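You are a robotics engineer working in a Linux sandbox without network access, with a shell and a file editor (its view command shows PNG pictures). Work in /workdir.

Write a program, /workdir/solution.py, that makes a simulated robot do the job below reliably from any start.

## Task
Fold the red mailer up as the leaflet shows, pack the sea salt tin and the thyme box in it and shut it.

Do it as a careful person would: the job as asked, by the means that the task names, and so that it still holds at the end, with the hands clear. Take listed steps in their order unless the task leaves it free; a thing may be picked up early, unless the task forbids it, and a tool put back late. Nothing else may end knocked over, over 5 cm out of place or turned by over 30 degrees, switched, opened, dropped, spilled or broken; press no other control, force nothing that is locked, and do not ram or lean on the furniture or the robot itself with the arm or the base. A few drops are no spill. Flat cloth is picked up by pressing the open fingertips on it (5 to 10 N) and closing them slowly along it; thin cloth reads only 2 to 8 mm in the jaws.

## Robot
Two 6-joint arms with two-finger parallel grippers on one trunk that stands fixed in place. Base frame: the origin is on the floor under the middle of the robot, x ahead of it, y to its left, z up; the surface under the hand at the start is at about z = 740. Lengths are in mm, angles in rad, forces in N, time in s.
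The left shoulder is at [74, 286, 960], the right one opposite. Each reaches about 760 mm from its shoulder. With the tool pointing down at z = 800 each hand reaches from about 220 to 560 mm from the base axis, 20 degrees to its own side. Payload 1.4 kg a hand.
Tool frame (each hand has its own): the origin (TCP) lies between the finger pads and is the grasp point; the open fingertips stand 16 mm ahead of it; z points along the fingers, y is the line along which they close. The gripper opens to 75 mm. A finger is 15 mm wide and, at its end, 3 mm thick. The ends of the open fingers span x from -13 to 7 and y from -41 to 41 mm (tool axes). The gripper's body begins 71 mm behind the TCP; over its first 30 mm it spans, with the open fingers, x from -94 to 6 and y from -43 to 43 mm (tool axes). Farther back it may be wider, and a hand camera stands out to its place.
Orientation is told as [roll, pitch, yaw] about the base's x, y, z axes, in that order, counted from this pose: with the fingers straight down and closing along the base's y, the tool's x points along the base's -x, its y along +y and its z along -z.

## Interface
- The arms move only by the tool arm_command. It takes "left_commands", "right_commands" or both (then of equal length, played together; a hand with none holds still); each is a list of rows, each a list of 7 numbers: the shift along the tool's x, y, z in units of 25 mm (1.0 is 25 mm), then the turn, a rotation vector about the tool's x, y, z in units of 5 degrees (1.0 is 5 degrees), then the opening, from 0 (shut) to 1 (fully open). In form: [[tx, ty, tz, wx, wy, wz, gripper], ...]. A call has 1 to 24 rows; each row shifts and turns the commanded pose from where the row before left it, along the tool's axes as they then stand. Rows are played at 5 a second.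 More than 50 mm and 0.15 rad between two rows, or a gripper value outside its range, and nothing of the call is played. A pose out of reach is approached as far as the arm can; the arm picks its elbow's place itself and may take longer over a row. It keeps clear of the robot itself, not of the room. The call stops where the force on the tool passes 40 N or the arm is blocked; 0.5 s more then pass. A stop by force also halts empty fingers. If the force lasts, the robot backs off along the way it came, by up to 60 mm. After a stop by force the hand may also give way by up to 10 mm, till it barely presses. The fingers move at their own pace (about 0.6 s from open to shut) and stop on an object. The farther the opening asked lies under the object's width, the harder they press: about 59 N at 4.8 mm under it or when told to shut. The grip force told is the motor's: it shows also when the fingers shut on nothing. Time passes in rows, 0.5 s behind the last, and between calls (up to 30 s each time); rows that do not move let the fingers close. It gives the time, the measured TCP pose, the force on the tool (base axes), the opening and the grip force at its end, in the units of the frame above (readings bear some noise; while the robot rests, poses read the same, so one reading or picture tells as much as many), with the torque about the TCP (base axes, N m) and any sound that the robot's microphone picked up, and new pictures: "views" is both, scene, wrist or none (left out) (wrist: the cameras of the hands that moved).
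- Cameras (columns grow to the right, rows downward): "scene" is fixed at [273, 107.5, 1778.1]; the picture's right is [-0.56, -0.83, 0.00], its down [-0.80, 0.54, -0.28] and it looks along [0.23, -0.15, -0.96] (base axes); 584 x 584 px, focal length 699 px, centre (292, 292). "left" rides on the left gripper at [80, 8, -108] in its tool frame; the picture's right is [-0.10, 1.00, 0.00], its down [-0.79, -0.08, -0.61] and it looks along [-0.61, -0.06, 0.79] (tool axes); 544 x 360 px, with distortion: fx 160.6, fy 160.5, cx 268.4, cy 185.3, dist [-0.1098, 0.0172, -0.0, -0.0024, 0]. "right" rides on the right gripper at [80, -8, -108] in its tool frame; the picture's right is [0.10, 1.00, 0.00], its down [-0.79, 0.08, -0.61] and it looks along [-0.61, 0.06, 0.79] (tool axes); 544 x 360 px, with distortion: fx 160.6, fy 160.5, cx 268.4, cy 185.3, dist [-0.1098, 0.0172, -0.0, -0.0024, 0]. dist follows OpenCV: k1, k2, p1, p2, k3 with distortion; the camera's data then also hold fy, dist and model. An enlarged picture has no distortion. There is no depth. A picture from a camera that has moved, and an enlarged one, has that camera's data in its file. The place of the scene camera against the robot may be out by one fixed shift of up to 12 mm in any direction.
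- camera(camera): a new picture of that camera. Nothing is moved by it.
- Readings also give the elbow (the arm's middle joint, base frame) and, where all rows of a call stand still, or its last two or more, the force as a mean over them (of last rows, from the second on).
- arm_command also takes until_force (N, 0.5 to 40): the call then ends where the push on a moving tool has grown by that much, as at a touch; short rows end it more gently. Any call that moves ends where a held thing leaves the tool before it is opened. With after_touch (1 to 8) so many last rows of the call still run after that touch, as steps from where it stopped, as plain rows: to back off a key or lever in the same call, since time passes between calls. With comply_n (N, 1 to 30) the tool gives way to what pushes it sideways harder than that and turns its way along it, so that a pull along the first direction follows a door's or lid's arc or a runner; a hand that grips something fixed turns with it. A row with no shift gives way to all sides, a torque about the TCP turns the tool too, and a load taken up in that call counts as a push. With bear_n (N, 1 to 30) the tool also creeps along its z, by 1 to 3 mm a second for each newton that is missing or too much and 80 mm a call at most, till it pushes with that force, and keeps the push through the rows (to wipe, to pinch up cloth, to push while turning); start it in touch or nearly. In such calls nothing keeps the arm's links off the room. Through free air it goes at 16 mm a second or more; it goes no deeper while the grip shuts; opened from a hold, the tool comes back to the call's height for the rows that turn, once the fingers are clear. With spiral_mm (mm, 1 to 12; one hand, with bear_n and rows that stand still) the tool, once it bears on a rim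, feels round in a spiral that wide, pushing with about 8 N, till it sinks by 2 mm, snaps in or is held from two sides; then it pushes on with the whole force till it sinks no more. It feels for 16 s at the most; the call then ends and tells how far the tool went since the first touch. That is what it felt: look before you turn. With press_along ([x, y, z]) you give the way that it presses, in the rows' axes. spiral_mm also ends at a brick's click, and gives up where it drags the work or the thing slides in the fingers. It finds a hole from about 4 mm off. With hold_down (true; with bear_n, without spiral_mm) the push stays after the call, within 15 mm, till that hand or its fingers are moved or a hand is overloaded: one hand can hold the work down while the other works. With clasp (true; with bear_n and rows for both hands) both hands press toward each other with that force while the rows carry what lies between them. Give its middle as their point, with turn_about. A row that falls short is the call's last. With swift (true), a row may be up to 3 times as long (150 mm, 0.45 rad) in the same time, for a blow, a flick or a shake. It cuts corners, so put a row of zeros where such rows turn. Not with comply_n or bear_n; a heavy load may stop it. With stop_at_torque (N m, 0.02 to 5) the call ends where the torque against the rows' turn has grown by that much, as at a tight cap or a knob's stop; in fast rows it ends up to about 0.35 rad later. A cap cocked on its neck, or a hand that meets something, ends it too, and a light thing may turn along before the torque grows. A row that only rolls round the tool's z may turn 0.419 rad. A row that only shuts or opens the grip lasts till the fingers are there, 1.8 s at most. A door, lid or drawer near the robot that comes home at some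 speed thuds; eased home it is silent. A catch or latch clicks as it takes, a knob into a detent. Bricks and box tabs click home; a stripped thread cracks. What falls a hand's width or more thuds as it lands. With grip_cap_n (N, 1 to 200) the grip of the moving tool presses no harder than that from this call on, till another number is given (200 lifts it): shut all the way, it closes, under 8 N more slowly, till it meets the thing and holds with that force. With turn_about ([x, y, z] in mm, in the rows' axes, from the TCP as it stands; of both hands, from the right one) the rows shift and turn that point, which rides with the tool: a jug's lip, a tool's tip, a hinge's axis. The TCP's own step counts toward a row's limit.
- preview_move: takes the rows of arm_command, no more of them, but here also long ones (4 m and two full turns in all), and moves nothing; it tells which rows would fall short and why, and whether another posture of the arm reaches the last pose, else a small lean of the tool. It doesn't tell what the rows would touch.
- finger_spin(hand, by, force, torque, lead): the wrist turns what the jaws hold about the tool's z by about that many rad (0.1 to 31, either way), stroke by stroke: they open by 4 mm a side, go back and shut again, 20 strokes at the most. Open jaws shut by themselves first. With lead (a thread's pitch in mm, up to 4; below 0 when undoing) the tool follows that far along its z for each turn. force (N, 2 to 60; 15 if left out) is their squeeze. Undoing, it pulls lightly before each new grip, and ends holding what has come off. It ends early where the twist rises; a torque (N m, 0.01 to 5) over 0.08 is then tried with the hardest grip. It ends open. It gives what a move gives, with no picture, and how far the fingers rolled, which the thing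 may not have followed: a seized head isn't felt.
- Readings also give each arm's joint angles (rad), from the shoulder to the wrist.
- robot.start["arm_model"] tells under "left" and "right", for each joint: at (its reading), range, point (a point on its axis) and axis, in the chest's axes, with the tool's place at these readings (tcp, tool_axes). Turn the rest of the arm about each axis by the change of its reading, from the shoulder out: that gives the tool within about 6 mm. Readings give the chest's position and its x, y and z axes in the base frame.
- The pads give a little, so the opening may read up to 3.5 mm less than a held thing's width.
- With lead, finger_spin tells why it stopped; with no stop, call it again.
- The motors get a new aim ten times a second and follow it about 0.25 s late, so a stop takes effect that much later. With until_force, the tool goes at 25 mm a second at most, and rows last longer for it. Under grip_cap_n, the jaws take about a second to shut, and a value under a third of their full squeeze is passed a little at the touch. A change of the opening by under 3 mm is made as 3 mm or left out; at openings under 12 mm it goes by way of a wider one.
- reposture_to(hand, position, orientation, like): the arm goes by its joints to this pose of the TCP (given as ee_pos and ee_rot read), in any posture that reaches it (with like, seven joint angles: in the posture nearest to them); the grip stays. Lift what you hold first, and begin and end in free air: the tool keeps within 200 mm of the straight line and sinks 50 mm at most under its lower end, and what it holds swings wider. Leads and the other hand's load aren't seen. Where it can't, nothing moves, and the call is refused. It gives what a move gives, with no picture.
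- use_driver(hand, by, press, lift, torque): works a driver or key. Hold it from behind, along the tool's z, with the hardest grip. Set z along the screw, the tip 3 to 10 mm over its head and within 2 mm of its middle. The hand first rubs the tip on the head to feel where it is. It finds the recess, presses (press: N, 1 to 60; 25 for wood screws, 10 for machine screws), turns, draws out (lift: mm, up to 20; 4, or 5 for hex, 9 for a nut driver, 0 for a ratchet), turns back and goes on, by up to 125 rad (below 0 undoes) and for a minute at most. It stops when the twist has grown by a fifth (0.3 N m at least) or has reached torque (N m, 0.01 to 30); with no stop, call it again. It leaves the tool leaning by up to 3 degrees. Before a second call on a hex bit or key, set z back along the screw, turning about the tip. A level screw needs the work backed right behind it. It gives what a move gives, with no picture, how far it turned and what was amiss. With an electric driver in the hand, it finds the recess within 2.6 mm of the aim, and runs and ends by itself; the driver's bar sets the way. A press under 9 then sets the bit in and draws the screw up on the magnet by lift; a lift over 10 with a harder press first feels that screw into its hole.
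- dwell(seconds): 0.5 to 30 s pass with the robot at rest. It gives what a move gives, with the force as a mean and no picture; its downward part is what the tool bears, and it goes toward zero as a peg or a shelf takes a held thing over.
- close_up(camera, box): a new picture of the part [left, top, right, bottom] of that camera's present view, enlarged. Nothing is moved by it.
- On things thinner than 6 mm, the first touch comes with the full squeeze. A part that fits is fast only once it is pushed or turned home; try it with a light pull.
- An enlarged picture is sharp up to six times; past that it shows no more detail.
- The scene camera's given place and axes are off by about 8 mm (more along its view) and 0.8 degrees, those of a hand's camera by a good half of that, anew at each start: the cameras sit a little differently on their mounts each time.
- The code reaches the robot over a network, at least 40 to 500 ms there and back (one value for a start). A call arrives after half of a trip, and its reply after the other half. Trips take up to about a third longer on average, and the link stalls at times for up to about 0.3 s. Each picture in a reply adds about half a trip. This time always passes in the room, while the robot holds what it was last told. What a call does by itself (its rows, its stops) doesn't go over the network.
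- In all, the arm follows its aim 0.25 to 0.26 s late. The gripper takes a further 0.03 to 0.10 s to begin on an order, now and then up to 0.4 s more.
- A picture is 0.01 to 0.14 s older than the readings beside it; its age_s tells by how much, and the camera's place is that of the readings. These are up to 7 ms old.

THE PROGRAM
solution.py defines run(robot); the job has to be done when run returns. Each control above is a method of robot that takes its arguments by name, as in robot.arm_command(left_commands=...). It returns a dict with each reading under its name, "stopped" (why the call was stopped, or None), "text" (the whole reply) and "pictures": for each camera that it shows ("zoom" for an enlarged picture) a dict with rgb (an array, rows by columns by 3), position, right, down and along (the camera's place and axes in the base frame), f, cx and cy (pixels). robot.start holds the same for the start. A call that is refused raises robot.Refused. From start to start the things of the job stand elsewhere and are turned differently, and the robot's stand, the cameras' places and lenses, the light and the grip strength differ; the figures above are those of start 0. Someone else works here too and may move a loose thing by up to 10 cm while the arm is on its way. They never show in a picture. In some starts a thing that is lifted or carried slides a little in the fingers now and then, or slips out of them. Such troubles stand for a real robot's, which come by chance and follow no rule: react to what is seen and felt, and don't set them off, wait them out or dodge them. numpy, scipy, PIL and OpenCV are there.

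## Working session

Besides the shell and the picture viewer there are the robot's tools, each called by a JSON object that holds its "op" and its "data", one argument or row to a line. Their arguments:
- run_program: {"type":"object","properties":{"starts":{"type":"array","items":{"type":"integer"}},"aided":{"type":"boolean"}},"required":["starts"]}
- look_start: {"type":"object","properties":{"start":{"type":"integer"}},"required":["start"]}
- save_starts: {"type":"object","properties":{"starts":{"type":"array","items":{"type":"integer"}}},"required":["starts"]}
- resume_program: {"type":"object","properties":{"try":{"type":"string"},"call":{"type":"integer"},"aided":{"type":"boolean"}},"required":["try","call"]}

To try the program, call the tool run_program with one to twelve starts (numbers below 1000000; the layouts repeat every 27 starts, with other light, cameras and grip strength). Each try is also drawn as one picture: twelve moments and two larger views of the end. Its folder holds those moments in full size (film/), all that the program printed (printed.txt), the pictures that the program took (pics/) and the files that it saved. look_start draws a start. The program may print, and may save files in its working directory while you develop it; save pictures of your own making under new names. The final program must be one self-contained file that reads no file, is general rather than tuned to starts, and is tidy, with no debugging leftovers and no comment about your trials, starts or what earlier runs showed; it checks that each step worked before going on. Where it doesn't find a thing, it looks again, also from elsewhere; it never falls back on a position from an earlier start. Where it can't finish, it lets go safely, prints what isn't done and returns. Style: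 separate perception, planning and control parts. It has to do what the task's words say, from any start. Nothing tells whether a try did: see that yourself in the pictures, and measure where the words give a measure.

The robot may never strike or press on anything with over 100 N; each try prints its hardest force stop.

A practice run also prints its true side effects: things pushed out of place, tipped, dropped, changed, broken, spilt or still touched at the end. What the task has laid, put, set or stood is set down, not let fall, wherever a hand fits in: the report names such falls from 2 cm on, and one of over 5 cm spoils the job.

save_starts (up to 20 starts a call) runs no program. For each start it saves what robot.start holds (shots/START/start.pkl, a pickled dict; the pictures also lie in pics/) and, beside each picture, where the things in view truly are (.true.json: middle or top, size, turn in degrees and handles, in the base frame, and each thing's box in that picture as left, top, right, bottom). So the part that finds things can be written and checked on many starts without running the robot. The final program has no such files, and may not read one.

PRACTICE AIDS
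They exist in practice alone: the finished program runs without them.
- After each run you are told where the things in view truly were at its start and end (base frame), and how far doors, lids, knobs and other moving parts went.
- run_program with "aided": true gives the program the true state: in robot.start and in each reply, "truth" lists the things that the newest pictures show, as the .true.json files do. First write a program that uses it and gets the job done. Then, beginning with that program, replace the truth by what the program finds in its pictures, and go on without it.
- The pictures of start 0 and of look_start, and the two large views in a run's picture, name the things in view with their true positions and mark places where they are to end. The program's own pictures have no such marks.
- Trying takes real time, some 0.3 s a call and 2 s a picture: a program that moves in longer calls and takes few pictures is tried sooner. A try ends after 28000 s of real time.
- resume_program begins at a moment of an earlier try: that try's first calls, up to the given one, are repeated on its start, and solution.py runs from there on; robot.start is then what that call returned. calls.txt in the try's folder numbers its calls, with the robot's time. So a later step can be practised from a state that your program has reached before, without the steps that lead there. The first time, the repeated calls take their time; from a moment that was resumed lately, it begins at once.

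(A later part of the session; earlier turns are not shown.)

```bash
cd /workdir && cat src/plan.py
```

```text
# ---------------------------------------------------------------- planning
# Hand poses are given in the mailer's frame for the right hand (s = 1) and mirrored for the left (s = -1).

Move = collections.namedtuple('Move', 'goal gap force at step rows', defaults=(None, None, (0, 0, 0), TIP, 30, 1))

SURVEYS = [(430, -60, 200, 20, 0, -90), (330, 130, 170, 10, -25, -90), (230, 20, 170, 0, 0, -90)]
WATCH = (230, 30, 130, 25, 0, -90)
PEEK = (125, -15, 100, 15, 0, -150)
CALIBRATION = [(20, 40, 70, 10, -20, 35), (110, -50, 110, 10, 20, 15), (20, 60, 120, -20, -35, -60),
               (0, 40, 70, -20, -20, -145), (100, -30, 80, 45, 25, -165), (100, -40, 120, 35, -30, -130),
               (-20, 70, 70, 45, -30, -130), WATCH]
DRAG_SPOTS = np.array([(u, v, BOARD) for u in range(-130, 131, 20) for v in (-30, 0, 30)]
                      + [(u, v, BOARD) for u in (-195, -175, 175, 195) for v in (-25, 0, 25)]
                      + [(u, v, BOARD) for u in range(-60, 61, 20) for v in (-85, -65, 70, 95, 130, 160, 190)])

# panel: (hand, where one finger presses, way to the edge, side of the camera, lean, distance to the edge, swing)
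FLIPS = {('inner', 1): (1, (152, 0), X, -Y, 8, 61, 45), 'front': (1, (40, -47), -Y, X, 15, 60, 45),
         'back': (1, (100, 45), Y, X, 15, 63, 48), ('inner', -1): (-1, (-152, 0), -X, -Y, 12, 61, 45)}

# By the back wall's angle: where the fingertip pushes (u, distance from the crease), its bearing and its slope.
BACK_HAND = {20: (102, 120, 15, 25), 35: (94, 120, 20, 20), 50: (88, 118, 32, 18), 70: (84, 112, 45, 20),
             90: (55, 85, 56, 30), 110: (5, 56, 58, 42), 125: (-10, 54, 58, 53), 145: (-10, 54, 58, 62)}

# By a flap's angle: the outward lean, backward lean and heading of the hand that pushes it.
EAR_HAND = {'back_ear': {-20: (35, 1, -120), 10: (34, 0, -142), 45: (22, -34, -148), 70: (18, -44, -135),
                         100: (20, -45, -110), 135: (8, -46, -90)},
            'front_ear': {0: (34, -14, 18), 70: (44, -2, 8), 140: (37, 3, -13)}}
WING_HAND = {0: (51, 2, -92), 70: (52, -14, -95), 140: (42, -44, -104), 170: (35, -50, -106)}
OVERFOLDS = {'back_ear': 154, 'front_ear': 149, 'wing': 154}


def tilted(s, u, v, w, out, back, heading, at=TIP):
    """The hand with its point at (u, v, w), leaning outward and toward the lid, its camera on the heading's side."""
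    rot = rotvec(np.radians([-back, s * out, 0])) @ turn(Z, 270 + s * (heading - 90)) @ TOOL_DOWN
    return pose(rot, [s * u, v, w] - rot @ at)


def pointing(point, z, x, at=TIP):
    """The hand with its point at a place, its fingers along z and its camera toward x."""
    z = unit(z)
    y = unit(np.cross(z, x))
    rot = np.stack([np.cross(y, z), y, z], 1)
    return pose(rot, point - rot @ at)


def slanted(point, bearing, slope, camera=1):
    """The hand reaching a point from a bearing and at a slope, with its camera to one side."""
    body = turn(Z, bearing) @ turn(Y, -slope) @ X
    return pointing(point, -body, camera * turn(Z, bearing - 90) @ X)


def up(height, tool):
    return shift(height * Z) @ tool


def back_off(distance, tool):
    return tool @ shift(-distance * Z)


def blend(a, b, share, at=TIP):
    """A pose between two others; the point at goes straight."""
    rot = a[:3, :3] @ rotvec(rotlog(a[:3, :3].T @ b[:3, :3]) * share)
    return pose(rot, apply(a, at) * (1 - share) + apply(b, at) * share - rot @ at)


def mix(a, b, share):
    return blend(a, b, np.clip(share, 0, 1), np.zeros(3))


def lookup(x, table):
    """The row of a table {x: row} at any x."""
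    return [np.interp(x, list(table), column) for column in zip(*table.values())]


def in_thirds(rows):
    return [lookup(k / 3, dict(enumerate(rows))) for k in range(3 * len(rows) - 2)]


def spot_of(where):
    return {'x': where[0, 3], 'y': where[1, 3], 'yaw': np.degrees(np.arctan2(where[1, 0], where[0, 0]))}


def apart(a, b):
    """How far two places on the counter differ, a degree counting as two millimetres."""
    change = spot_of(inverse(a) @ b)
    return np.linalg.norm([change['x'], change['y'], 2 * change['yaw']])


def crease_moment(length, angle):
    """What it takes (N mm) to hold a crease at an angle."""
    return 0.9 * length * np.clip(angle / 40, 0, 1)


class Bench:
    """Where on the counter each stage of the work is done."""

    def __init__(self, edge, taken):
        self.edge, self.taken = edge, taken
        room = room_from(taken) - room_from(~taken)
        far = np.vstack([outline for where in self.flat_places(0, 0) for outline in self.flat_outlines(where)])
        points = np.vstack([far[far[:, 0] > 200], [(10, 300, 0), (10, -300, 0)]])
        needs = np.r_[[6] * (len(points) - 2), 75, 75]

        def cost(spot):
            lack = np.maximum(0, needs - room[cell_of(points + (*spot, 0))])
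            return lack[:-2].max() ** 2 + (lack[-2:] ** 2).sum() + 0.1 * ((spot[0] - 390) ** 2 + spot[1] ** 2)

        nearest = max(edge + 74, 350)
        x, y = min(itertools.product(np.arange(nearest, max(nearest, 390) + 1, 4), range(-80, 81, 5)), key=cost)
        self.flip, _, self.swing, self.push = self.flat_places(x, y)
        self.fold, self.pack = place(max(400, edge + 68), y, -90), place(max(420, edge + 72), 0, -90)

    @staticmethod
    def flat_places(x, y):
        return place(x, y, -113), place(x - 12, y, -97), place(min(x - 30, 365), y, -72), place(x - 15, y + 10, -126)

    @staticmethod
    def flat_outlines(where):
        return footprint({**FLAT, **spot_of(where)})

    def next_stroke(self, now):
        """Where one drag should take the flat blank. It makes large turns about its middle, clear of the leaflet."""
        yaw, left = spot_of(now)['yaw'], spot_of(inverse(now) @ self.flip)['yaw']
        if abs(left) < 62:
            return self.flip
        middle = self.flip[:3, 3] + 20 * X
        if np.linalg.norm(apply(now, 45 * Y) - middle) < 45:
            yaw += left / np.ceil(abs(left) / 58)
        return place(*middle[:2], yaw) @ shift(-45 * Y)

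    def needed(self, now):
        """The cells that the blank and the hands will pass over."""
        way = [now]
        while way[-1] is not self.flip:
            way.append(self.next_stroke(way[-1]))
        way += [self.swing, self.push]
        hulls = [np.vstack(self.flat_outlines(mix(a, b, k / 4))) for a, b in zip(way, way[1:]) for k in range(1, 5)]
        zones = [(self.fold, (-290, -110), (290, 60)), (self.fold, (-130, 0), (130, 300)),
                 (self.push, (90, 130), (200, 220)), (self.flip, (-90, -165), (60, 0))]
        hulls += [apply(where, corners((*low, 0), (*high, 0))) for where, low, high in zones]
        return np.any([cover(hull) for hull in hulls], 0)

    def parking(self, model, now, needed):
        """A place for an item out of the way and within reach, lying along the way to the arm."""
        room = room_from(needed | self.taken | (MAP[..., 0] < self.edge))
        reach = MAP[..., :2] - model.kin.base[:2]
        distance = np.linalg.norm(reach, axis=2)
        merit = (np.minimum(room, 68) - 0.02 * np.linalg.norm(MAP - now[:3, 3], axis=2)
                 - np.abs(distance - distance.clip(290, 560)) - np.maximum(0, np.abs(reach[..., 1]) - 170))
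        best = np.unravel_index(merit.argmax(), merit.shape)
        return place(*MAP[best][:2], np.degrees(np.arctan2(*reach[best][::-1])) - 90)


def item_corners(item, where):
    return apply(where, corners((-item.width / 2, -item.length / 2, 0), (item.width / 2, item.length / 2, 0)))


ITEM_GRASP = tilted(1, 0, -9, 5, 0, -30, -90)


def easier_end(model, where, state):
    """The item's frame, turned so that the hand reaches its grasp best, clear of the mailer; None if neither way."""
    raised = np.array([point[:2] for point in np.vstack(footprint(state)) if point[2] > COUNTER + 30] + [(0, 0)])

    def ease(option):
        bulk = apply(option @ ITEM_GRASP, [(100, 0, -110), (0, 0, -85), (-80, 0, -60)])
        clearance = np.linalg.norm(bulk[:, None, :2] - raised, axis=2).min()
        return min(clearance / 100 - 0.45, *(model.ease(up(height, option @ ITEM_GRASP)) for height in (0, 70)))

    best = max(where, where @ pose(turn(Z, 180)), key=ease)
    return best if ease(best) > 0.12 else None


def pull_path(model, where):
    """Poses in which a fingertip on top of an item slides it to where the arm grasps at ease."""
    reach = where[:2, 3] - model.kin.base[:2]
    distance, way = np.linalg.norm(reach), unit([*reach, 0])
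    travel = np.clip(400 - distance, -150, 70)
    return [slanted(where[:3, 3] + ITEM_HEIGHT * Z + way * step, np.degrees(np.arctan2(-way[1], -way[0])),
                    np.interp(distance + step, [220, 450, 740], [105, 80, 25]), -np.sign(model.kin.base[1]))
            for step in np.linspace(0, travel, 7)]


def drag_paths(state, goal):
    """For each hand, the poses in which its fingertip takes a flat part of the blank along to the goal."""
    poses = panel_poses(state)
    raised = [panel[3].astype(np.float32) for name, panel in PANELS.items() if poses[name][2, 2] < 0.998]
    spots = [spot for spot in DRAG_SPOTS if all(cv2.pointPolygonTest(r, tuple(spot[:2]), True) < -12 for r in raised)]
    ways = np.array([apply(mix(footing(state), goal, k / 6), spots) for k in range(7)])
    cost = {s: (np.linalg.norm(ways[..., :2] - (395, -s * 150), axis=2) ** 4).mean(0) for s in (-1, 1)}
    between = (ways[:, :, None, 1] - ways[:, None, :, 1]).min(0)
    total = cost[-1][:, None] + cost[1] + 1e7 * np.maximum(0, 190 - between) ** 2
    return {s: [pointing(point, (max(0, point[0] - 430) / 300, s * max(0.3, 0.5 + s * point[1] / 400), -1),
                         (-1, -0.4 * s, 0)) for point in ways[:, spot]]
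            for s, spot in zip((-1, 1), np.unravel_index(total.argmin(), total.shape))}


def flip_moves(name):
    """One finger holds the blank down; the other squeezes a flap's edge, and swings up till the crease yields."""
    _, spot, out, camera, lean, length, swing = FLIPS[name]
    z = turn(np.cross(Z, camera), lean) @ -Z
    finger, wide, middle = -np.sign(np.cross(z, camera) @ out), min(STROKE, length + 12), np.array([6, 0, 16])

    def pressing(gap):
        return middle + finger * (gap / 2 + 1.5) * Y

    def hand(angle, gap, height=0):
        point = np.array([*spot, BOARD + height])
        return about(point, turn(np.cross(out, Z), angle)) @ pointing(point, z, camera, pressing(gap))

    at = pressing(length + 6)
    return {'approach': [Move(hand(-2, wide, 60), wide, at=middle), Move(hand(-2, wide, 8), at=middle, step=12)],
            'press': [Move(hand(-2, wide), at=middle, step=3), Move(force=-15 * Z, at=middle, rows=3)],
            'squeeze': [Move(gap=length - 11, force=-15 * Z, at=middle, rows=0),
                        Move(hand(-2, length + 6), force=-25 * Z, at=at, rows=5)],
            'swing': [Move(hand(swing, length + 6), force=-25 * Z, at=at)],
            'release': [Move(at=at, rows=2), Move(hand(swing - 3, wide, 8), wide, at=at, rows=3),
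                        Move(hand(swing - 35, wide, 60))]}


def front_moves(angle, swing, rest):
    """The left hand forks the front wall's raised edge, and folds it over while it turns the blank into reach."""
    pitch, gap = 52, 32
    depth = np.clip((60 * sincos(angle)[0] - 6) / sincos(pitch)[0], 6, 22)

    def hand(fold, where=np.eye(4)):
        grasp = pointing((-32, depth - 112.5, BOARD / 2), (*sincos(28), 0), -X)
        return where @ panel_poses({'front': fold})['front'] @ grasp

    tips = apply(hand(pitch), corners((-4, -gap / 2 - 2.5, 16), (6, gap / 2 + 2.5, 16)))
    lowest = tips[tips[:, 2].argmin()]
    fork = shift((0, -108.5 - lowest[1], 2 - lowest[2])) @ hand(pitch)
    return {'approach': [Move(up(30, back_off(60, fork)), gap), Move(back_off(25, fork), step=15)],
            'fork': [Move(fork, step=6)],
            'grasp': [Move(gap=0, rows=0), Move(hand(pitch), force=-2 * Z, rows=4)],
            'fold': [Move(up(1, hand(min(fold, 151), mix(np.eye(4), swing, (fold - 50) / 80))), force=-fold / 40 * Z)
                     for fold in range(60, 161, 10)],
            'return': [Move(up(1, hand(fold, mix(swing, rest, (146 - fold) / 60)))) for fold in (125, 105, 85)],
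            'release': [Move(gap=30, rows=2), Move(back_off(60, hand(85, rest)))]}


BACK_HOLDER = slanted((-80, -22, BOARD), 200, 34, -1)


def back_push(angle, extra=0):
    sine, cosine = sincos(angle)
    u, radius, bearing, slope = lookup(angle, BACK_HAND)
    point = (u, HALF_DEPTH + radius * cosine + 4 * sine, BOARD / 2 + radius * sine - 4 * cosine)
    force = np.array([0, -sine, cosine]) * (crease_moment(170, angle) / radius + extra)
    return Move(slanted(point, bearing, slope), force=force, step=10, rows=3 if extra else 1)


def overfold(state):
    """How far the back wall is pushed over. Past 135 degrees its ears bend back, which tells the angle too."""
    return (state['back'] + 135 - state['back_ear', 1] / 2.2) / 2


def back_moves():
    """The right hand gets under the raised lid and pushes the back wall over, in stages."""
    return {'approach': [Move(slanted((190, 170, 70), 20, 45), 0), Move(slanted((160, 185, 12), 15, 28))],
            'enter': [Move(slanted((112, 174, 12), 15, 28), step=12)],
            'stages': [[back_push(angle) for angle in range(end - 20, end + 1, 10)] for end in (40, 70, 100, 130)],
            'release': [Move(back_push(angle).goal, step=10) for angle in (125, 105, 85, 65)]
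            + [Move(slanted((180, 130, 100), 25, 35))]}


def on_front_wall(s, angle):
    """The grasp by which a hand moves the mailer and holds it down."""
    return panel_poses({'front': angle})['front'] @ pointing((s * 48, -96, BOARD / 2), (*sincos(-s * 44), 0), s * X)


def flap_moves(s, push, now, stages, entry):
    """A fingertip comes from the side behind a flap, pushes it round in stages, and follows it back."""
    start = push(min(-35, now - 25), 42).goal
    return {'approach': [Move(shift((s * u, v, w)) @ start, 0) for u, v, w in entry] + [Move(start, step=15)],
            'stages': [[push(angle) for angle in stage] for stage in stages],
            'release': [Move(push(angle).goal, step=12) for angle in (stages[-1][-1] - 20, 115, 90, 60)]
            + [Move(shift((s * 60, 0, 30)) @ push(60).goal)]}


def ear_moves(name, s, state, limit):
    end = 1 if name == 'back_ear' else -1

    def push(angle, radius=35):
        sine, cosine = sincos(angle)
        point = 85 + radius * cosine + 5 * sine, end * (55 - radius * sine + 5 * cosine), 16
        way = np.array([-s * sine, -end * cosine, -0.5 * np.clip(angle / 100 - 0.4, 0, 1)])
        return Move(tilted(s, *point, *lookup(angle, EAR_HAND[name])), force=way * crease_moment(55, angle) / radius,
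                    step=10)

    stages = [range(-20, 41, 15), (55, 70), (85, 100), (115, 130), np.linspace(140, limit, 2)]
    return flap_moves(s, push, state[name, s], stages, [(40, 0, 78), (40, 0, 8)])


def wing_moves(s, state, limit):
    lid = panel_poses(state)['lid'] @ inverse(panel_poses({'back': 90})['lid'])

    def push(angle, radius=36):
        sine, cosine = sincos(angle)
        point = apply(lid, (77 + radius * cosine + 5 * sine, HALF_DEPTH - radius * sine + 5 * cosine, 108))
        return Move(tilted(s, *point, *lookup(angle, WING_HAND)),
                    force=np.array([-s * sine, -cosine, 0]) * crease_moment(90, angle) / radius, step=10)

    stages = [range(-8, 83, 15), np.linspace(97, limit, 5), [limit]]
    return flap_moves(s, push, state['wing', s], stages, [(80, -60, 10), (50, 0, 10)])


def upright_moves(s, state):
    """A push on the lid's wing from behind stands the back wall up straight."""
    def hand(u, v, w):
        return tilted(s, u, v, w, 50, -8, -80)

    behind = max(110, apply(panel_poses(state)['wing', s], (s * 128, 190, 0))[1] + 25)
    beside = Move(tilted(s, 190, 20, 145, 40, -15, -60), 0)
    return {'push': [beside, Move(hand(168, behind, 135)), Move(hand(106, behind, 122)),
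                     Move(hand(106, 47, 128), step=10)],
            'release': [Move(hand(106, 85, 133), step=10), Move(hand(168, 95, 135)), beside]}


def side_finger(s, u, w, tilt, gap, force=(0, 0), **pace):
    """The inner fingertip at (u, w) across a side of the mailer, the hand tilted outward."""
    v, lean = lookup(u, {100: (-12, -25), 190: (-2, -12)})
    at = np.array([1, s * gap / 2, 16])
    return Move(about((s * u, 0, w), turn(Y, s * tilt)) @ tilted(s, u, v, w, 0, lean, -90, at), gap,
                (s * force[0], 0, force[1]), at, **pace)


def side_path(s, distance, rows, effort=1):
    """The fingertip stays on one point of the inner wall through rows of (outer, top, inner, tilt, gap)."""
    moves = []
    for outer, top, inner, tilt, gap in in_thirds(rows):
        wall = panel_poses({('outer', s): outer, ('top', s): top, ('inner', s): inner})['inner', s]
        u, _, w = apply(wall, (s * (156 + distance), 0, -2))
        sine, cosine = sincos(min(175, outer + top + inner / 2))
        push = effort * (crease_moment(105, outer) / (68 + distance) + crease_moment(70, 2 * top) / (distance + 7))
        moves.append(side_finger(s, s * u, w, tilt, gap, (-push * sine, push * cosine), step=12))
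    return moves


def lift_moves(s):
    """A fingertip gets under a side and lifts it far enough to stay half raised."""
    rows = [(0, 0, 20, 56, 0), (25, 5, 30, 56, 0), (55, 5, 30, 56, 0), (82, 5, 30, 50, 0)]
    return {'approach': [side_finger(s, 235, 60, 45, 0), side_finger(s, 228, 8, 56, 0)],
            'enter': [side_finger(s, 203, 8, 56, 0, step=8)],
            'raise': side_path(s, 44, rows),
            'release': side_path(s, 44, rows[:0:-1], 0) + [side_finger(s, 225, 80, 45, 0)]}


def roll_moves(s, outer, curled):
    """A fingertip rolls the inner wall over the ears, and the jaws draw its tabs down into their slots."""
    finger = functools.partial(side_finger, s)
    if curled:
        stages = [[(outer, 30, 73, 45, 40), (86, 30, 73, 32, 40)], [(86, 30, 73, 32, 40), (90, 85, 70, 25, 30)]]
        entry = [finger(160, 110, 45, 40)]
    else:
        stages = [[(28, 0, 20, 56, 10), (60, 2, 22, 52, 40), (86, 5, 25, 35, 40)],
                  [(86, 5, 25, 35, 40), (88, 40, 40, 32, 35), (90, 95, 50, 25, 30)]]
        entry = [finger(225, 90, 45, 10), finger(205, 45, 56, 10)]
    return {'approach': entry + side_path(s, 12, stages[0][:1], 0),
            'stages': [side_path(s, 12, stage) for stage in stages],
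            'above': [finger(150, 110, 0, 48), finger(58, 85, 0, 48)],
            'straddle': [finger(58, 46, 0, 48, (0, -2), rows=5), finger(56, 12, 0, 48, (1, -2), step=6)],
            'narrow': [finger(65, 13, 0, 30, rows=3)],
            'squeeze': [finger(85, 13, 0, 0, rows=3), finger(85, 13, 0, 0, rows=6)],
            'ease': [finger(85, 12, 0, 0, rows=5)],
            'draw': [finger(85, 7, 0, 0, (0, -force), rows=5) for force in (12, 18, 24)],
            'regrip': [finger(85, 12, 0, 0, rows=3), finger(80, 14, 0, 18, rows=4), finger(80, 20, 0, 18, rows=2),
                       finger(85, 20, 0, 0, rows=7)]}


def on_wall_top(s):
    return tilted(s, 81.5, -10, 65, 0, -25, -90, np.array([4, 0, 16]))


def berth(item):
    """An item's place in the box: against the back wall, leaving a gap in front for the tuck."""
    return shift((item.side * 33, 49.5 - item.length / 2, BOARD))


def pack_moves(item, grasp):
    """The item goes in tilted, so that the outer finger clears the side wall."""
    def hand(u, v, height):
        return pose(turn(Y, -item.side * 12), (item.side * u, v, 8 + height)) @ grasp

    v = berth(item)[1, 3] + 1.5
    return {'beside': [Move(shift((item.side * 205, -25, 10)) @ grasp)],
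            'over': [Move(hand(190, -25, 60)), Move(hand(130, -25, 72)), Move(hand(34, -20, 72))],
            'align': [Move(hand(33, 2, 64), step=12)],
            'lower': [Move(hand(33, 2, 3), step=8), Move(hand(33, v, 2), rows=2)],
            'rest': [Move(hand(33, v, 0), force=-3 * Z, rows=2)],
            'release': [Move(gap=item.width - 3, force=-3 * Z, rows=0), Move(gap=item.width + 8, rows=3),
                        Move(hand(33, v, 70), step=15), Move(hand(60, -40, 85))]}


def on_tuck(s, lid, tuck, back=90):
    grasp = pointing((s * 36, 248, BOARD / 2), (*sincos(180 + s * 58), 0), s * X)
    return panel_poses({'back': back, 'lid': lid, 'tuck': tuck})['tuck'] @ grasp


def tuck_moves(s):
    """The lid is leaned back while the tuck is bent, so that the hand hardly has to turn."""
    folds = [(np.interp(tuck, [0, 40, 80, 115], [-2, -5, -20, -45]), tuck) for tuck in range(15, 116, 10)]
    return {'fold': [Move(on_tuck(s, lid, tuck), force=turn(X, lid) @ Y * min(2.6, tuck / 25)) for lid, tuck in folds],
            'return': [Move(on_tuck(s, lid, tuck)) for lid, tuck in ((-30, 100), (-15, 85), (-5, 70))]}


WALL_HOLDER = tilted(-1, 85, -15, 65, 35, -10, -90)


def lid_moves(state):
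    """The jaws pinch lid and tuck into a V and steer the tuck in behind the front wall; one finger presses home."""
    def finger(point, tilt, gap, which, force=(0, 0, 0), **pace):
        at = np.array([4, which * (gap / 2 + 1), 16])
        return Move(about(point, turn(X, tilt)) @ tilted(1, *point, 30, 0, 0, at), gap, force, at, **pace)

    def spot(panel, v, lid, tuck=0):
        return apply(panel_poses({'back': 90, 'lid': lid, 'tuck': tuck})[panel], (0, v, -1))

    def bend(lid, tuck, tilt, gap=62, share=1, rows=1):
        point = spot('tuck', 250, lid, tuck)
        levers = np.cross(X, point - [spot('lid', 113.6, lid), spot('lid', 215.2, lid)])
        moments = crease_moment(180, 1.5 * (lid - state['lid'])), share * crease_moment(144, tuck - state['tuck'])
        return finger(point, tilt, gap, 1, np.linalg.solve([X, *levers], [0, *moments]), step=8, rows=rows)

    def steer(lid, rows=1):
        return bend(lid, 118, max(-12, lid - 28), 39, 0.6, rows)

    def press(lid, tilt, gap, force, **pace):
        return finger(spot('lid', 181, lid), tilt, gap, -1, -force * Z, **pace)

    lid, tuck, leaning = state['lid'], state['tuck'], max(10, state['lid'] + 6)
    start, away = spot('tuck', 250, lid, tuck), turn(X, lid + tuck) @ Y
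    rows = [(lid, tuck, 15), (lid + 4, 95, 5), (leaning, 118, max(-12, leaning - 28))]
    return {'approach': [finger(start + offset, 15, 62, 1) for offset in (25 * away + (130, 0, 15), 15 * away)],
            'bend': [bend(*row) for row in in_thirds(rows)],
            'pinch': [steer(leaning, 6)],
            'steer': [[steer(angle) for angle in angles] for angles in (np.linspace(leaning, 46, 7), range(50, 71, 4))],
            'change': [press(72, 24, 46, 4, rows=3), press(73, 15, 70, 4, rows=3)],
            'above': [finger((u, -5, 115), 15, 70, -1) for u in (130, 0)],
            'lower': [press(angle, 15, 70, 5) for angle in range(75, 91, 3)],
            'press': [press(90, 15, 70, 20, rows=12)]}
```

```bash
cd /workdir && cat src/see.py src/see2.py
```

```text
# ---------------------------------------------------------------- perception

RED = 0.2
BORDER_PANEL, BORDER_POINT, BORDER_NORMAL, BORDER_CUT = border_points()
MOVED_BY = np.array([[key not in PANELS or hangs_on(name, key) for key in FREEDOMS] for name in PANELS])
SLABS = [np.vstack([np.insert(ConvexHull(panel[3]).equations, 2, 0, 1), (0, 0, -1, 0), (0, 0, 1, -BOARD)])
         for panel in PANELS.values()]


def project(lens, local):
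    """Pixels of points given in a camera's axes."""
    x, y = np.moveaxis(local[..., :2] / np.maximum(local[..., 2:], 3), -1, 0)
    if 'dist' in lens:
        k1, k2, p1, p2, _ = lens['dist']
        square = np.minimum(x * x + y * y, 9)
        scale = 1 + k1 * square + k2 * square ** 2 + np.clip(2 * p1 * y + 2 * p2 * x, -0.1, 0.1)
        x, y = x * scale + p2 * square, y * scale + p1 * square
    return np.stack([lens['cx'] + lens['f'] * x, lens['cy'] + lens.get('fy', lens['f']) * y], -1) - 0.5


def sample(image, pixels):
    """An image at a table of pixels; zero outside it."""
    pixels = np.clip(pixels, -9, 9999).astype(np.float32)
    return cv2.remap(image, pixels[..., 0], pixels[..., 1], cv2.INTER_LINEAR)


def paint(mask, pixels, value=1):
    hull = cv2.convexHull(np.round(np.clip(pixels, -2e4, 2e4) * 8).astype(np.int32))
    cv2.fillConvexPoly(mask, hull, value, cv2.LINE_8, 3)


class View:
    """A picture, the place of its camera, and which part of it the robot does not hide."""

    SHRINK = 3

    def __init__(self, name, picture, locate, solids):
        self.name, self.lens, self.locate = name, picture, locate
        self.pose = locate()[0]
        self.rgb = cv2.GaussianBlur(picture['rgb'].astype(np.float32), (0, 0), 0.7)
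        r, g, b = np.moveaxis(self.rgb, -1, 0)
        self.red = (r - 2 * g + b) / (r + g + 40)
        self.clear = np.ones_like(r)
        for solid in solids:
            local = apply(inverse(self.pose), solid)
            if np.linalg.norm(local.mean(0)) > 60 and local[:, 2].max() > 10:
                paint(self.clear, project(picture, local), 0)
        self.clear = cv2.erode(self.clear, np.ones((7, 7)), borderValue=0)
        vote = np.where(self.red > RED, 1, -self.clear).astype(np.float32)
        self.vote = cv2.resize(vote, None, fx=1 / self.SHRINK, fy=1 / self.SHRINK, interpolation=cv2.INTER_AREA)

    def pixels(self, points):
        return project(self.lens, apply(inverse(self.pose), points))

    def colours(self, points):
        """Logarithms of red, green and blue at a table of points; nan where the view does not show them."""
        pixels = self.pixels(points)
        seen = (sample(self.clear, pixels) > 0.9) & ((points - self.pose[:3, 3]) @ self.pose[:3, 2] > 20)
        return np.where(seen[..., None], np.log(sample(self.rgb, pixels) + 12), np.nan)


def climb(score, start, steps, rounds):
    """Pattern search: better the entries of a dict one at a time, with steps that halve each round."""
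    best, top = dict(start), score(start)
    for level in range(rounds):
        for _ in range(4):
            before = top
            for key, sign in itertools.product(steps, (1, -1)):
                while (value := score(trial := {**best, key: best[key] + sign * steps[key] / 2 ** level})) > top:
                    best, top = trial, value
            if top == before:
                break
    return best, top


@functools.lru_cache(8)
def folded_corners(angles):
    poses = panel_poses(dict(zip(HINGES, angles)))
    parts = [apply(poses[name], np.insert(panel[3], 2, BOARD / 2, 1)) for name, panel in PANELS.items()]
    return np.vstack(parts), np.cumsum([len(part) for part in parts])[:-1]


def footprint(state):
    """The corners of each panel in the base frame."""
    points, cuts = folded_corners(tuple(state[name] for name in HINGES))
    return np.split(apply(frame(state), points), cuts)


def silhouette(view, state):
    points, cuts = folded_corners(tuple(state[name] for name in HINGES))
    mask = np.zeros_like(view.vote)
    for part in np.split((view.pixels(apply(frame(state), points)) + 0.5) / view.SHRINK - 0.5, cuts):
        paint(mask, part)
    return mask


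def overlap(views, state):
    """Red pixels, less others, inside the outline that the mailer would have."""
    return sum(float(np.vdot(silhouette(view, state), view.vote)) for view in views)


def search_mailer(views, state):
    """The place on the counter, and the turn, at which a mailer folded like this matches the views best."""
    score = functools.partial(overlap, views)
    seeds = [max(({**state, 'x': x, 'y': y, 'yaw': yaw} for x in range(280, 600, 60) for y in range(-270, 300, 60)),
                 key=score) for yaw in range(-180, 180, 20)]
    return max((climb(score, seed, {'x': 24, 'y': 24, 'yaw': 8}, 3) for seed in sorted(seeds, key=score)[-5:]),
               key=lambda found: found[1])[0]


def first_hit(eye, targets, poses):
    """For rays from the eye: how far before each target the first panel is met; minus infinity for none."""
    share = np.full(len(targets), np.inf)
    for panel, faces in zip(poses, SLABS):
        faces = faces @ inverse(panel)
        rates = (targets - eye) @ faces[:, :3].T + 1e-9
        along = -(faces[:, :3] @ eye + faces[:, 3]) / rates
        enters, leaves = np.where(rates < 0, along, 0).max(1), np.where(rates > 0, along, np.inf).min(1)
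        share = np.where(enters < leaves, np.minimum(share, enters), share)
    return (1 - share) * np.linalg.norm(targets - eye, axis=1)


def red_borders(view, poses):
    """Points at which the view should show red ending: their panel numbers, places and outward directions."""
    eye, rots = view.pose[:3, 3], poses[BORDER_PANEL, :3, :3]
    points = np.einsum('nij,nj->ni', rots, BORDER_POINT) + poses[BORDER_PANEL, :3, 3]
    normals, faces, sight = np.einsum('nij,nj->ni', rots, BORDER_NORMAL), rots[:, :, 2], unit(eye - points)
    aspect = (faces * sight).sum(1)
    facing = np.sign(aspect)[:, None]
    outward = unit(np.cross(np.cross(faces, normals), sight)) * facing
    points = points + BOARD / 2 * np.where(BORDER_CUT[:, None], faces * facing, outward)
    shows_cut = BORDER_CUT & ((normals * sight).sum(1) > 0.55)
    beside = first_hit(eye, points + 3.5 * outward, poses)
    seen = (first_hit(eye, points, poses) < 2) & np.where(shows_cut, beside < -4, np.isinf(beside))
    seen &= np.abs(aspect) > 0.1
    seen &= (sample(view.clear, view.pixels(points)[None])[0] > 0.9) & ((points - eye) @ view.pose[:3, 2] > 30)
    return BORDER_PANEL[seen], points[seen], outward[seen]


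def border_offsets(view, points, outward, reach):
    """How far (mm) outside each point the red really ends, nan if not within reach, and the size of a pixel there."""
    grain = 1 / np.linalg.norm(view.pixels(points + outward) - view.pixels(points), axis=1).clip(0.2)
    scale = np.maximum(1, grain)
    steps = np.arange(-reach - 1.5, reach + 1.6, 0.5)
    pixels = view.pixels(points[:, None] + steps[:, None] * (outward * scale[:, None])[:, None])
    red, clear = sample(view.red, pixels) - RED, sample(view.clear, pixels)
    inner, outer = red[:, 3:-3], red[:, 4:-2]
    ends = (inner > 0) & (outer <= 0) & (red[:, :-6] > 0) & (red[:, 6:] < -0.04) & (clear[:, 6:] > 0.9)
    places = np.where(ends, steps[3:-3] + 0.5 * inner / np.maximum(inner - outer, 1e-6), np.inf)
    nearest = places[np.arange(len(places)), np.abs(places).argmin(1)]
    return np.where(np.isinf(nearest), np.nan, nearest * scale), grain


def freedom_twists(state, poses):
    """For each freedom of the mailer, the velocity at the base's origin and the spin that one unit of it gives."""
    pivot = apply(poses[0], np.copysign(HALF_DEPTH, state['tip']) * Y)
    axles = [((state['x'], state['y'], 0), Z), (pivot, -poses[0, :3, 0]), (pivot, poses[0, :3, 1])]
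    axles += [(apply(panel, (*PANELS[name][1], BOARD / 2)), panel[:3, :2] @ PANELS[name][2])
              for name, panel in zip(HINGES, poses[1:])]
    return np.vstack([np.eye(3, 6), np.radians([[*np.cross(point, axis), *axis] for point, axis in axles])])


def fit_mailer(views, state, prior, spreads, reaches, unknown=None):
    """Gauss-Newton fit of the mailer's borders to the views.

    Each view may be a little off. unknown maps camera names to (errors, spreads) that are fitted too, in place.
    Gives the state, and for each view how many points of the border were found and how many were sought.
    """
    unknown = unknown or {}
    jitter = [0.4] * 3 + [1.2] * 3 + [0.5] if unknown else [0.8] * 3 + [2.0] * 3 + [0.4]
    values = {'mailer': np.array([state[key] for key in FREEDOMS], float)}
    means, widths = [[prior[key] for key in FREEDOMS]], [[spreads[key] for key in FREEDOMS]]
    for view in views:
        values[view] = np.zeros(7)
        means.append(np.zeros(7))
        widths.append([0.3] * 6 + [0.5] if view.name == 'scene' else jitter)
    for name, (errors, spread) in unknown.items():
        values[name] = errors
        means.append(errors.copy())
        widths.append(spread)
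    means, weights = np.concatenate(means), 1 / np.concatenate(widths) ** 2
    slots = dict(zip(values, np.split(np.arange(len(means)), np.cumsum([len(part) for part in values.values()]))))
    for reach in reaches:
        state = dict(zip(FREEDOMS, values['mailer']))
        poses = frame(state) @ np.array(list(panel_poses(state).values()))
        twists = freedom_twists(state, poses)
        matrix, pull = np.diag(weights), weights * (means - np.concatenate(list(values.values())))
        tally = np.zeros((len(views), 2))
        for number, view in enumerate(views):
            camera, effects = view.locate()
            view.pose = camera @ nudge(values[view])
            panels, points, outward = red_borders(view, poses)
            if not len(points):
                continue
            offsets, grain = border_offsets(view, points, outward, reach)
            offsets -= values[view][6] * grain
            noise = np.hypot(0.3 + reach / 6, grain / 2)
            trust = np.nan_to_num(1 / (1 + (offsets / noise / 2) ** 2) ** 2) / noise ** 2
            by_mailer = np.hstack([outward, np.cross(points, outward)]) @ twists.T * MOVED_BY[panels]
            by_camera = -np.hstack([outward, np.cross(points - camera[:3, 3], outward)])
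            columns = [by_mailer, by_camera @ nudge_effects(camera), grain[:, None]]
            used = [*slots['mailer'], *slots[view]]
            if view.name in unknown:
                columns.append(by_camera @ effects)
                used += list(slots[view.name])
            slopes = np.hstack(columns)
            matrix[np.ix_(used, used)] += slopes.T @ (slopes * trust[:, None])
            pull[used] += slopes.T @ (trust * np.nan_to_num(offsets))
            tally[number] = (np.abs(offsets) < 2 * noise).sum(), len(offsets)
        change = np.linalg.solve(matrix, pull)
        for key, part in values.items():
            part += change[slots[key]]
    return dict(zip(FREEDOMS, values['mailer'])), tally


def track_mailer(views, last, expected, locked, radius=0):
    """The mailer's state, from the last one, the changes expected since and the creases that are locked.

    It is sought within a radius of where it should be. Gives None if the views do not bear the result out.
    """
    guess = {**last, **expected, **locked}
    loose = [key for key in HINGES if key in expected and key not in locked]
    steps = {key: step for key, step in dict(x=8, y=8, yaw=4, tip=4, back=6, lid=6).items() if key not in locked}

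    def score(state):
        return overlap(views, state) - 0.5 * sum(abs(state[key] - guess[key]) for key in HINGES)

    def improve(state):
        offsets = range(-radius, radius + 1, 40)
        state = max(({**state, 'x': state['x'] + x, 'y': state['y'] + y} for x in offsets for y in offsets), key=score)
        for _ in range(2):
            state = climb(score, state, steps, 2)[0]
            for key in loose:
                state = max([state] + [{**state, key: angle} for angle in range(-20, 151, 10)], key=score)
        return climb(score, state, {**steps, **dict.fromkeys(loose, 8)}, 3)[0]

    state = max((improve({**{key: guess[key] + share * (last[key] - guess[key]) for key in guess}, **locked})
                 for share in ((0, 0.5, 1) if expected else (0,))), key=score)
    spreads = {**dict.fromkeys(FREEDOMS, 3), 'x': 8, 'y': 8, **dict.fromkeys([*locked, 'lift', 'roll', 'tip'], 0.3)}
    prior = {**state, 'lift': 0, 'roll': 0, 'tip': 0}
    if abs(state['tip']) > 2:
        spreads['tip'], spreads['roll'], prior['tip'] = 4, 1, state['tip']
    state, tally = fit_mailer(views, state, prior, spreads, (8, 6, 4, 3, 2, 2))
    found, sought = tally.sum(0)
    return state if found > max(60, 0.65 * sought) else None


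def ground(cell, height):
    """A table of points at a height over the counter and its surroundings."""
    return np.stack(np.meshgrid(np.arange(100, 900, cell), np.arange(-640, 640, cell), COUNTER + height,
                                indexing='ij'), -1)[:, :, 0]


CELL = 4
MAP = ground(CELL, 0)


def mosaic(views, points):
    """The views' median colour at the points, each view's counted from the counter's own; zero where none sees."""
    counter = ground(20, 0)[12:28, 14:50]
    layers = []
    for view in views:
        colours = view.colours(counter).reshape(-1, 3)
        colours = colours[colours[:, 0] - colours[:, 1] < 0.3]
        if len(colours) > 20:
            layers.append(view.colours(points) - np.median(colours, 0))
    return np.ma.median(np.ma.masked_invalid(layers or [np.nan * points]), 0).filled(0).astype(np.float32)


def label_border(item):
    """Points along the four sides of an item's label, and their outward normals."""
    half, along = np.array([*item.label, 0]) / 2, np.linspace(-0.85, 0.85, 12)[:, None]
    normals = np.array([X, Y, -X, -Y])[:, None]
    return (normals + along * np.cross(Z, normals)) * half + ITEM_HEIGHT * Z, normals


def label_contrast(views, item, where, widths):
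    """For each side of the label, how clearly the views show it brighter than its rim (1 at best)."""
    points, normals = label_border(item)
    steps = np.hstack([np.repeat(normals * width, points.shape[1], 1) for width in widths])
    points = np.tile(points, (1, len(widths), 1))
    pairs = apply(where, np.vstack([points - steps, points + steps]))
    contrast = np.hstack([np.zeros((4, 4))]
                         + [np.subtract(*np.split(view.colours(pairs)[..., 0], 2)) for view in views])
    return np.nansum(np.tanh(2 * contrast), 1) / np.isfinite(contrast).sum(1)


def fit_item(views, item, where, steps):
    """The pose near a guess at which the item's label shows best, and how clearly it does."""
    def moved(change):
        return where @ pose(turn(Z, change.get('yaw', 0)) @ turn(X, change.get('pitch', 0)),
                            [change.get(key, 0) for key in 'xyz'])

    def clarity(change, widths=(0.7, 1.5, 2.5)):
        return label_contrast(views, item, moved(change), widths).mean()

    grid = [{**dict.fromkeys(steps, 0), 'x': x * steps['x'], 'y': y * steps['y']}
            for x in range(-4, 5) for y in range(-5, 6)]
    seeds = sorted(grid, key=functools.partial(clarity, widths=(2, 3, 4)))[-4:]
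    change, best = max((climb(clarity, seed, steps, 4) for seed in seeds), key=lambda found: found[1])
    return moved(change), best


def search_item(view, item):
    """The pose on the counter at which a view best shows a label with a rim of the item's colour, and how well."""
    points = ground(2.5, ITEM_HEIGHT)
    colours = mosaic([view], points)
    hue = colours @ np.float32(item.hue)
    patch = np.stack(np.mgrid[-55:56:2.5, -55:56:2.5, 0:1], -1)[:, :, 0]
    found = []
    for yaw in range(0, 180, 6):
        local = (patch @ turn(Z, yaw))[..., :2]
        beyond = np.dstack([local, -local]) - np.tile(item.label, 2) / 2
        rim, margin = np.abs(beyond.max(2) - 2.5) < 2, np.abs(beyond.max(2) + 3) < 2
        sides = [(rim & part, margin & part) for part in np.moveaxis(beyond == beyond.max(2, keepdims=True), 2, 0)]
        contrast = np.min([cv2.filter2D(colours[..., 0], -1, b / b.sum() - a / a.sum()) for a, b in sides], 0)
        tint = np.minimum(cv2.filter2D(hue, -1, rim / rim.sum()),
                          cv2.filter2D(hue, -1, rim / rim.sum() - margin / margin.sum()))
        match = np.minimum(contrast, 3 * tint)
        found.append((place(*points.reshape(-1, 3)[match.argmax(), :2], yaw), match.max()))
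    return max(found, key=lambda pair: pair[1])


def cell_of(points):
    cells = np.round((points[:, :2] - MAP[0, 0, :2]) / CELL).astype(int)
    return tuple(cells.clip(0, np.subtract(MAP.shape[:2], 1)).T)


def cover(points, margin=0):
    """The cells of the map within a margin of the points' convex hull."""
    mask = np.ones(MAP.shape[:2], np.uint8)
    paint(mask, (points[:, 1::-1] - MAP[0, 0, 1::-1]) / CELL, 0)
    return room_from(mask == 0) <= margin


def room_from(mask):
    """For each cell of the map, the distance to the nearest cell of the mask."""
    return CELL * cv2.distanceTransform(np.uint8(~mask), cv2.DIST_L2, 5)


def map_counter(views, state, places):
    """The x of the counter's near edge, and the cells taken by things that are no part of the job."""
    colours = cv2.medianBlur(mosaic(views, MAP), 5)
    light = colours.mean(2)
    coloured = np.ptp(colours, axis=2) > 0.25
    profile = np.median(light[:, 60:-60], 1)[:90]
    edge = MAP[2 + np.argmax(profile[4:] - profile[:-4]), 0, 0]
    taken = (cv2.morphologyEx(light.clip(0), cv2.MORPH_TOPHAT, np.ones((41, 1))) > 0.17) | coloured
    taken &= MAP[..., 0] > edge + 16
    for outline in footprint(state):
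        taken &= ~cover(outline, 12)
    for where in places:
        taken &= ~cover(where[None, :3, 3], 80)
    count, labels = cv2.connectedComponents(np.uint8(taken))
    return edge, taken & (np.bincount(labels[coloured], minlength=count)[labels] > 30)
```

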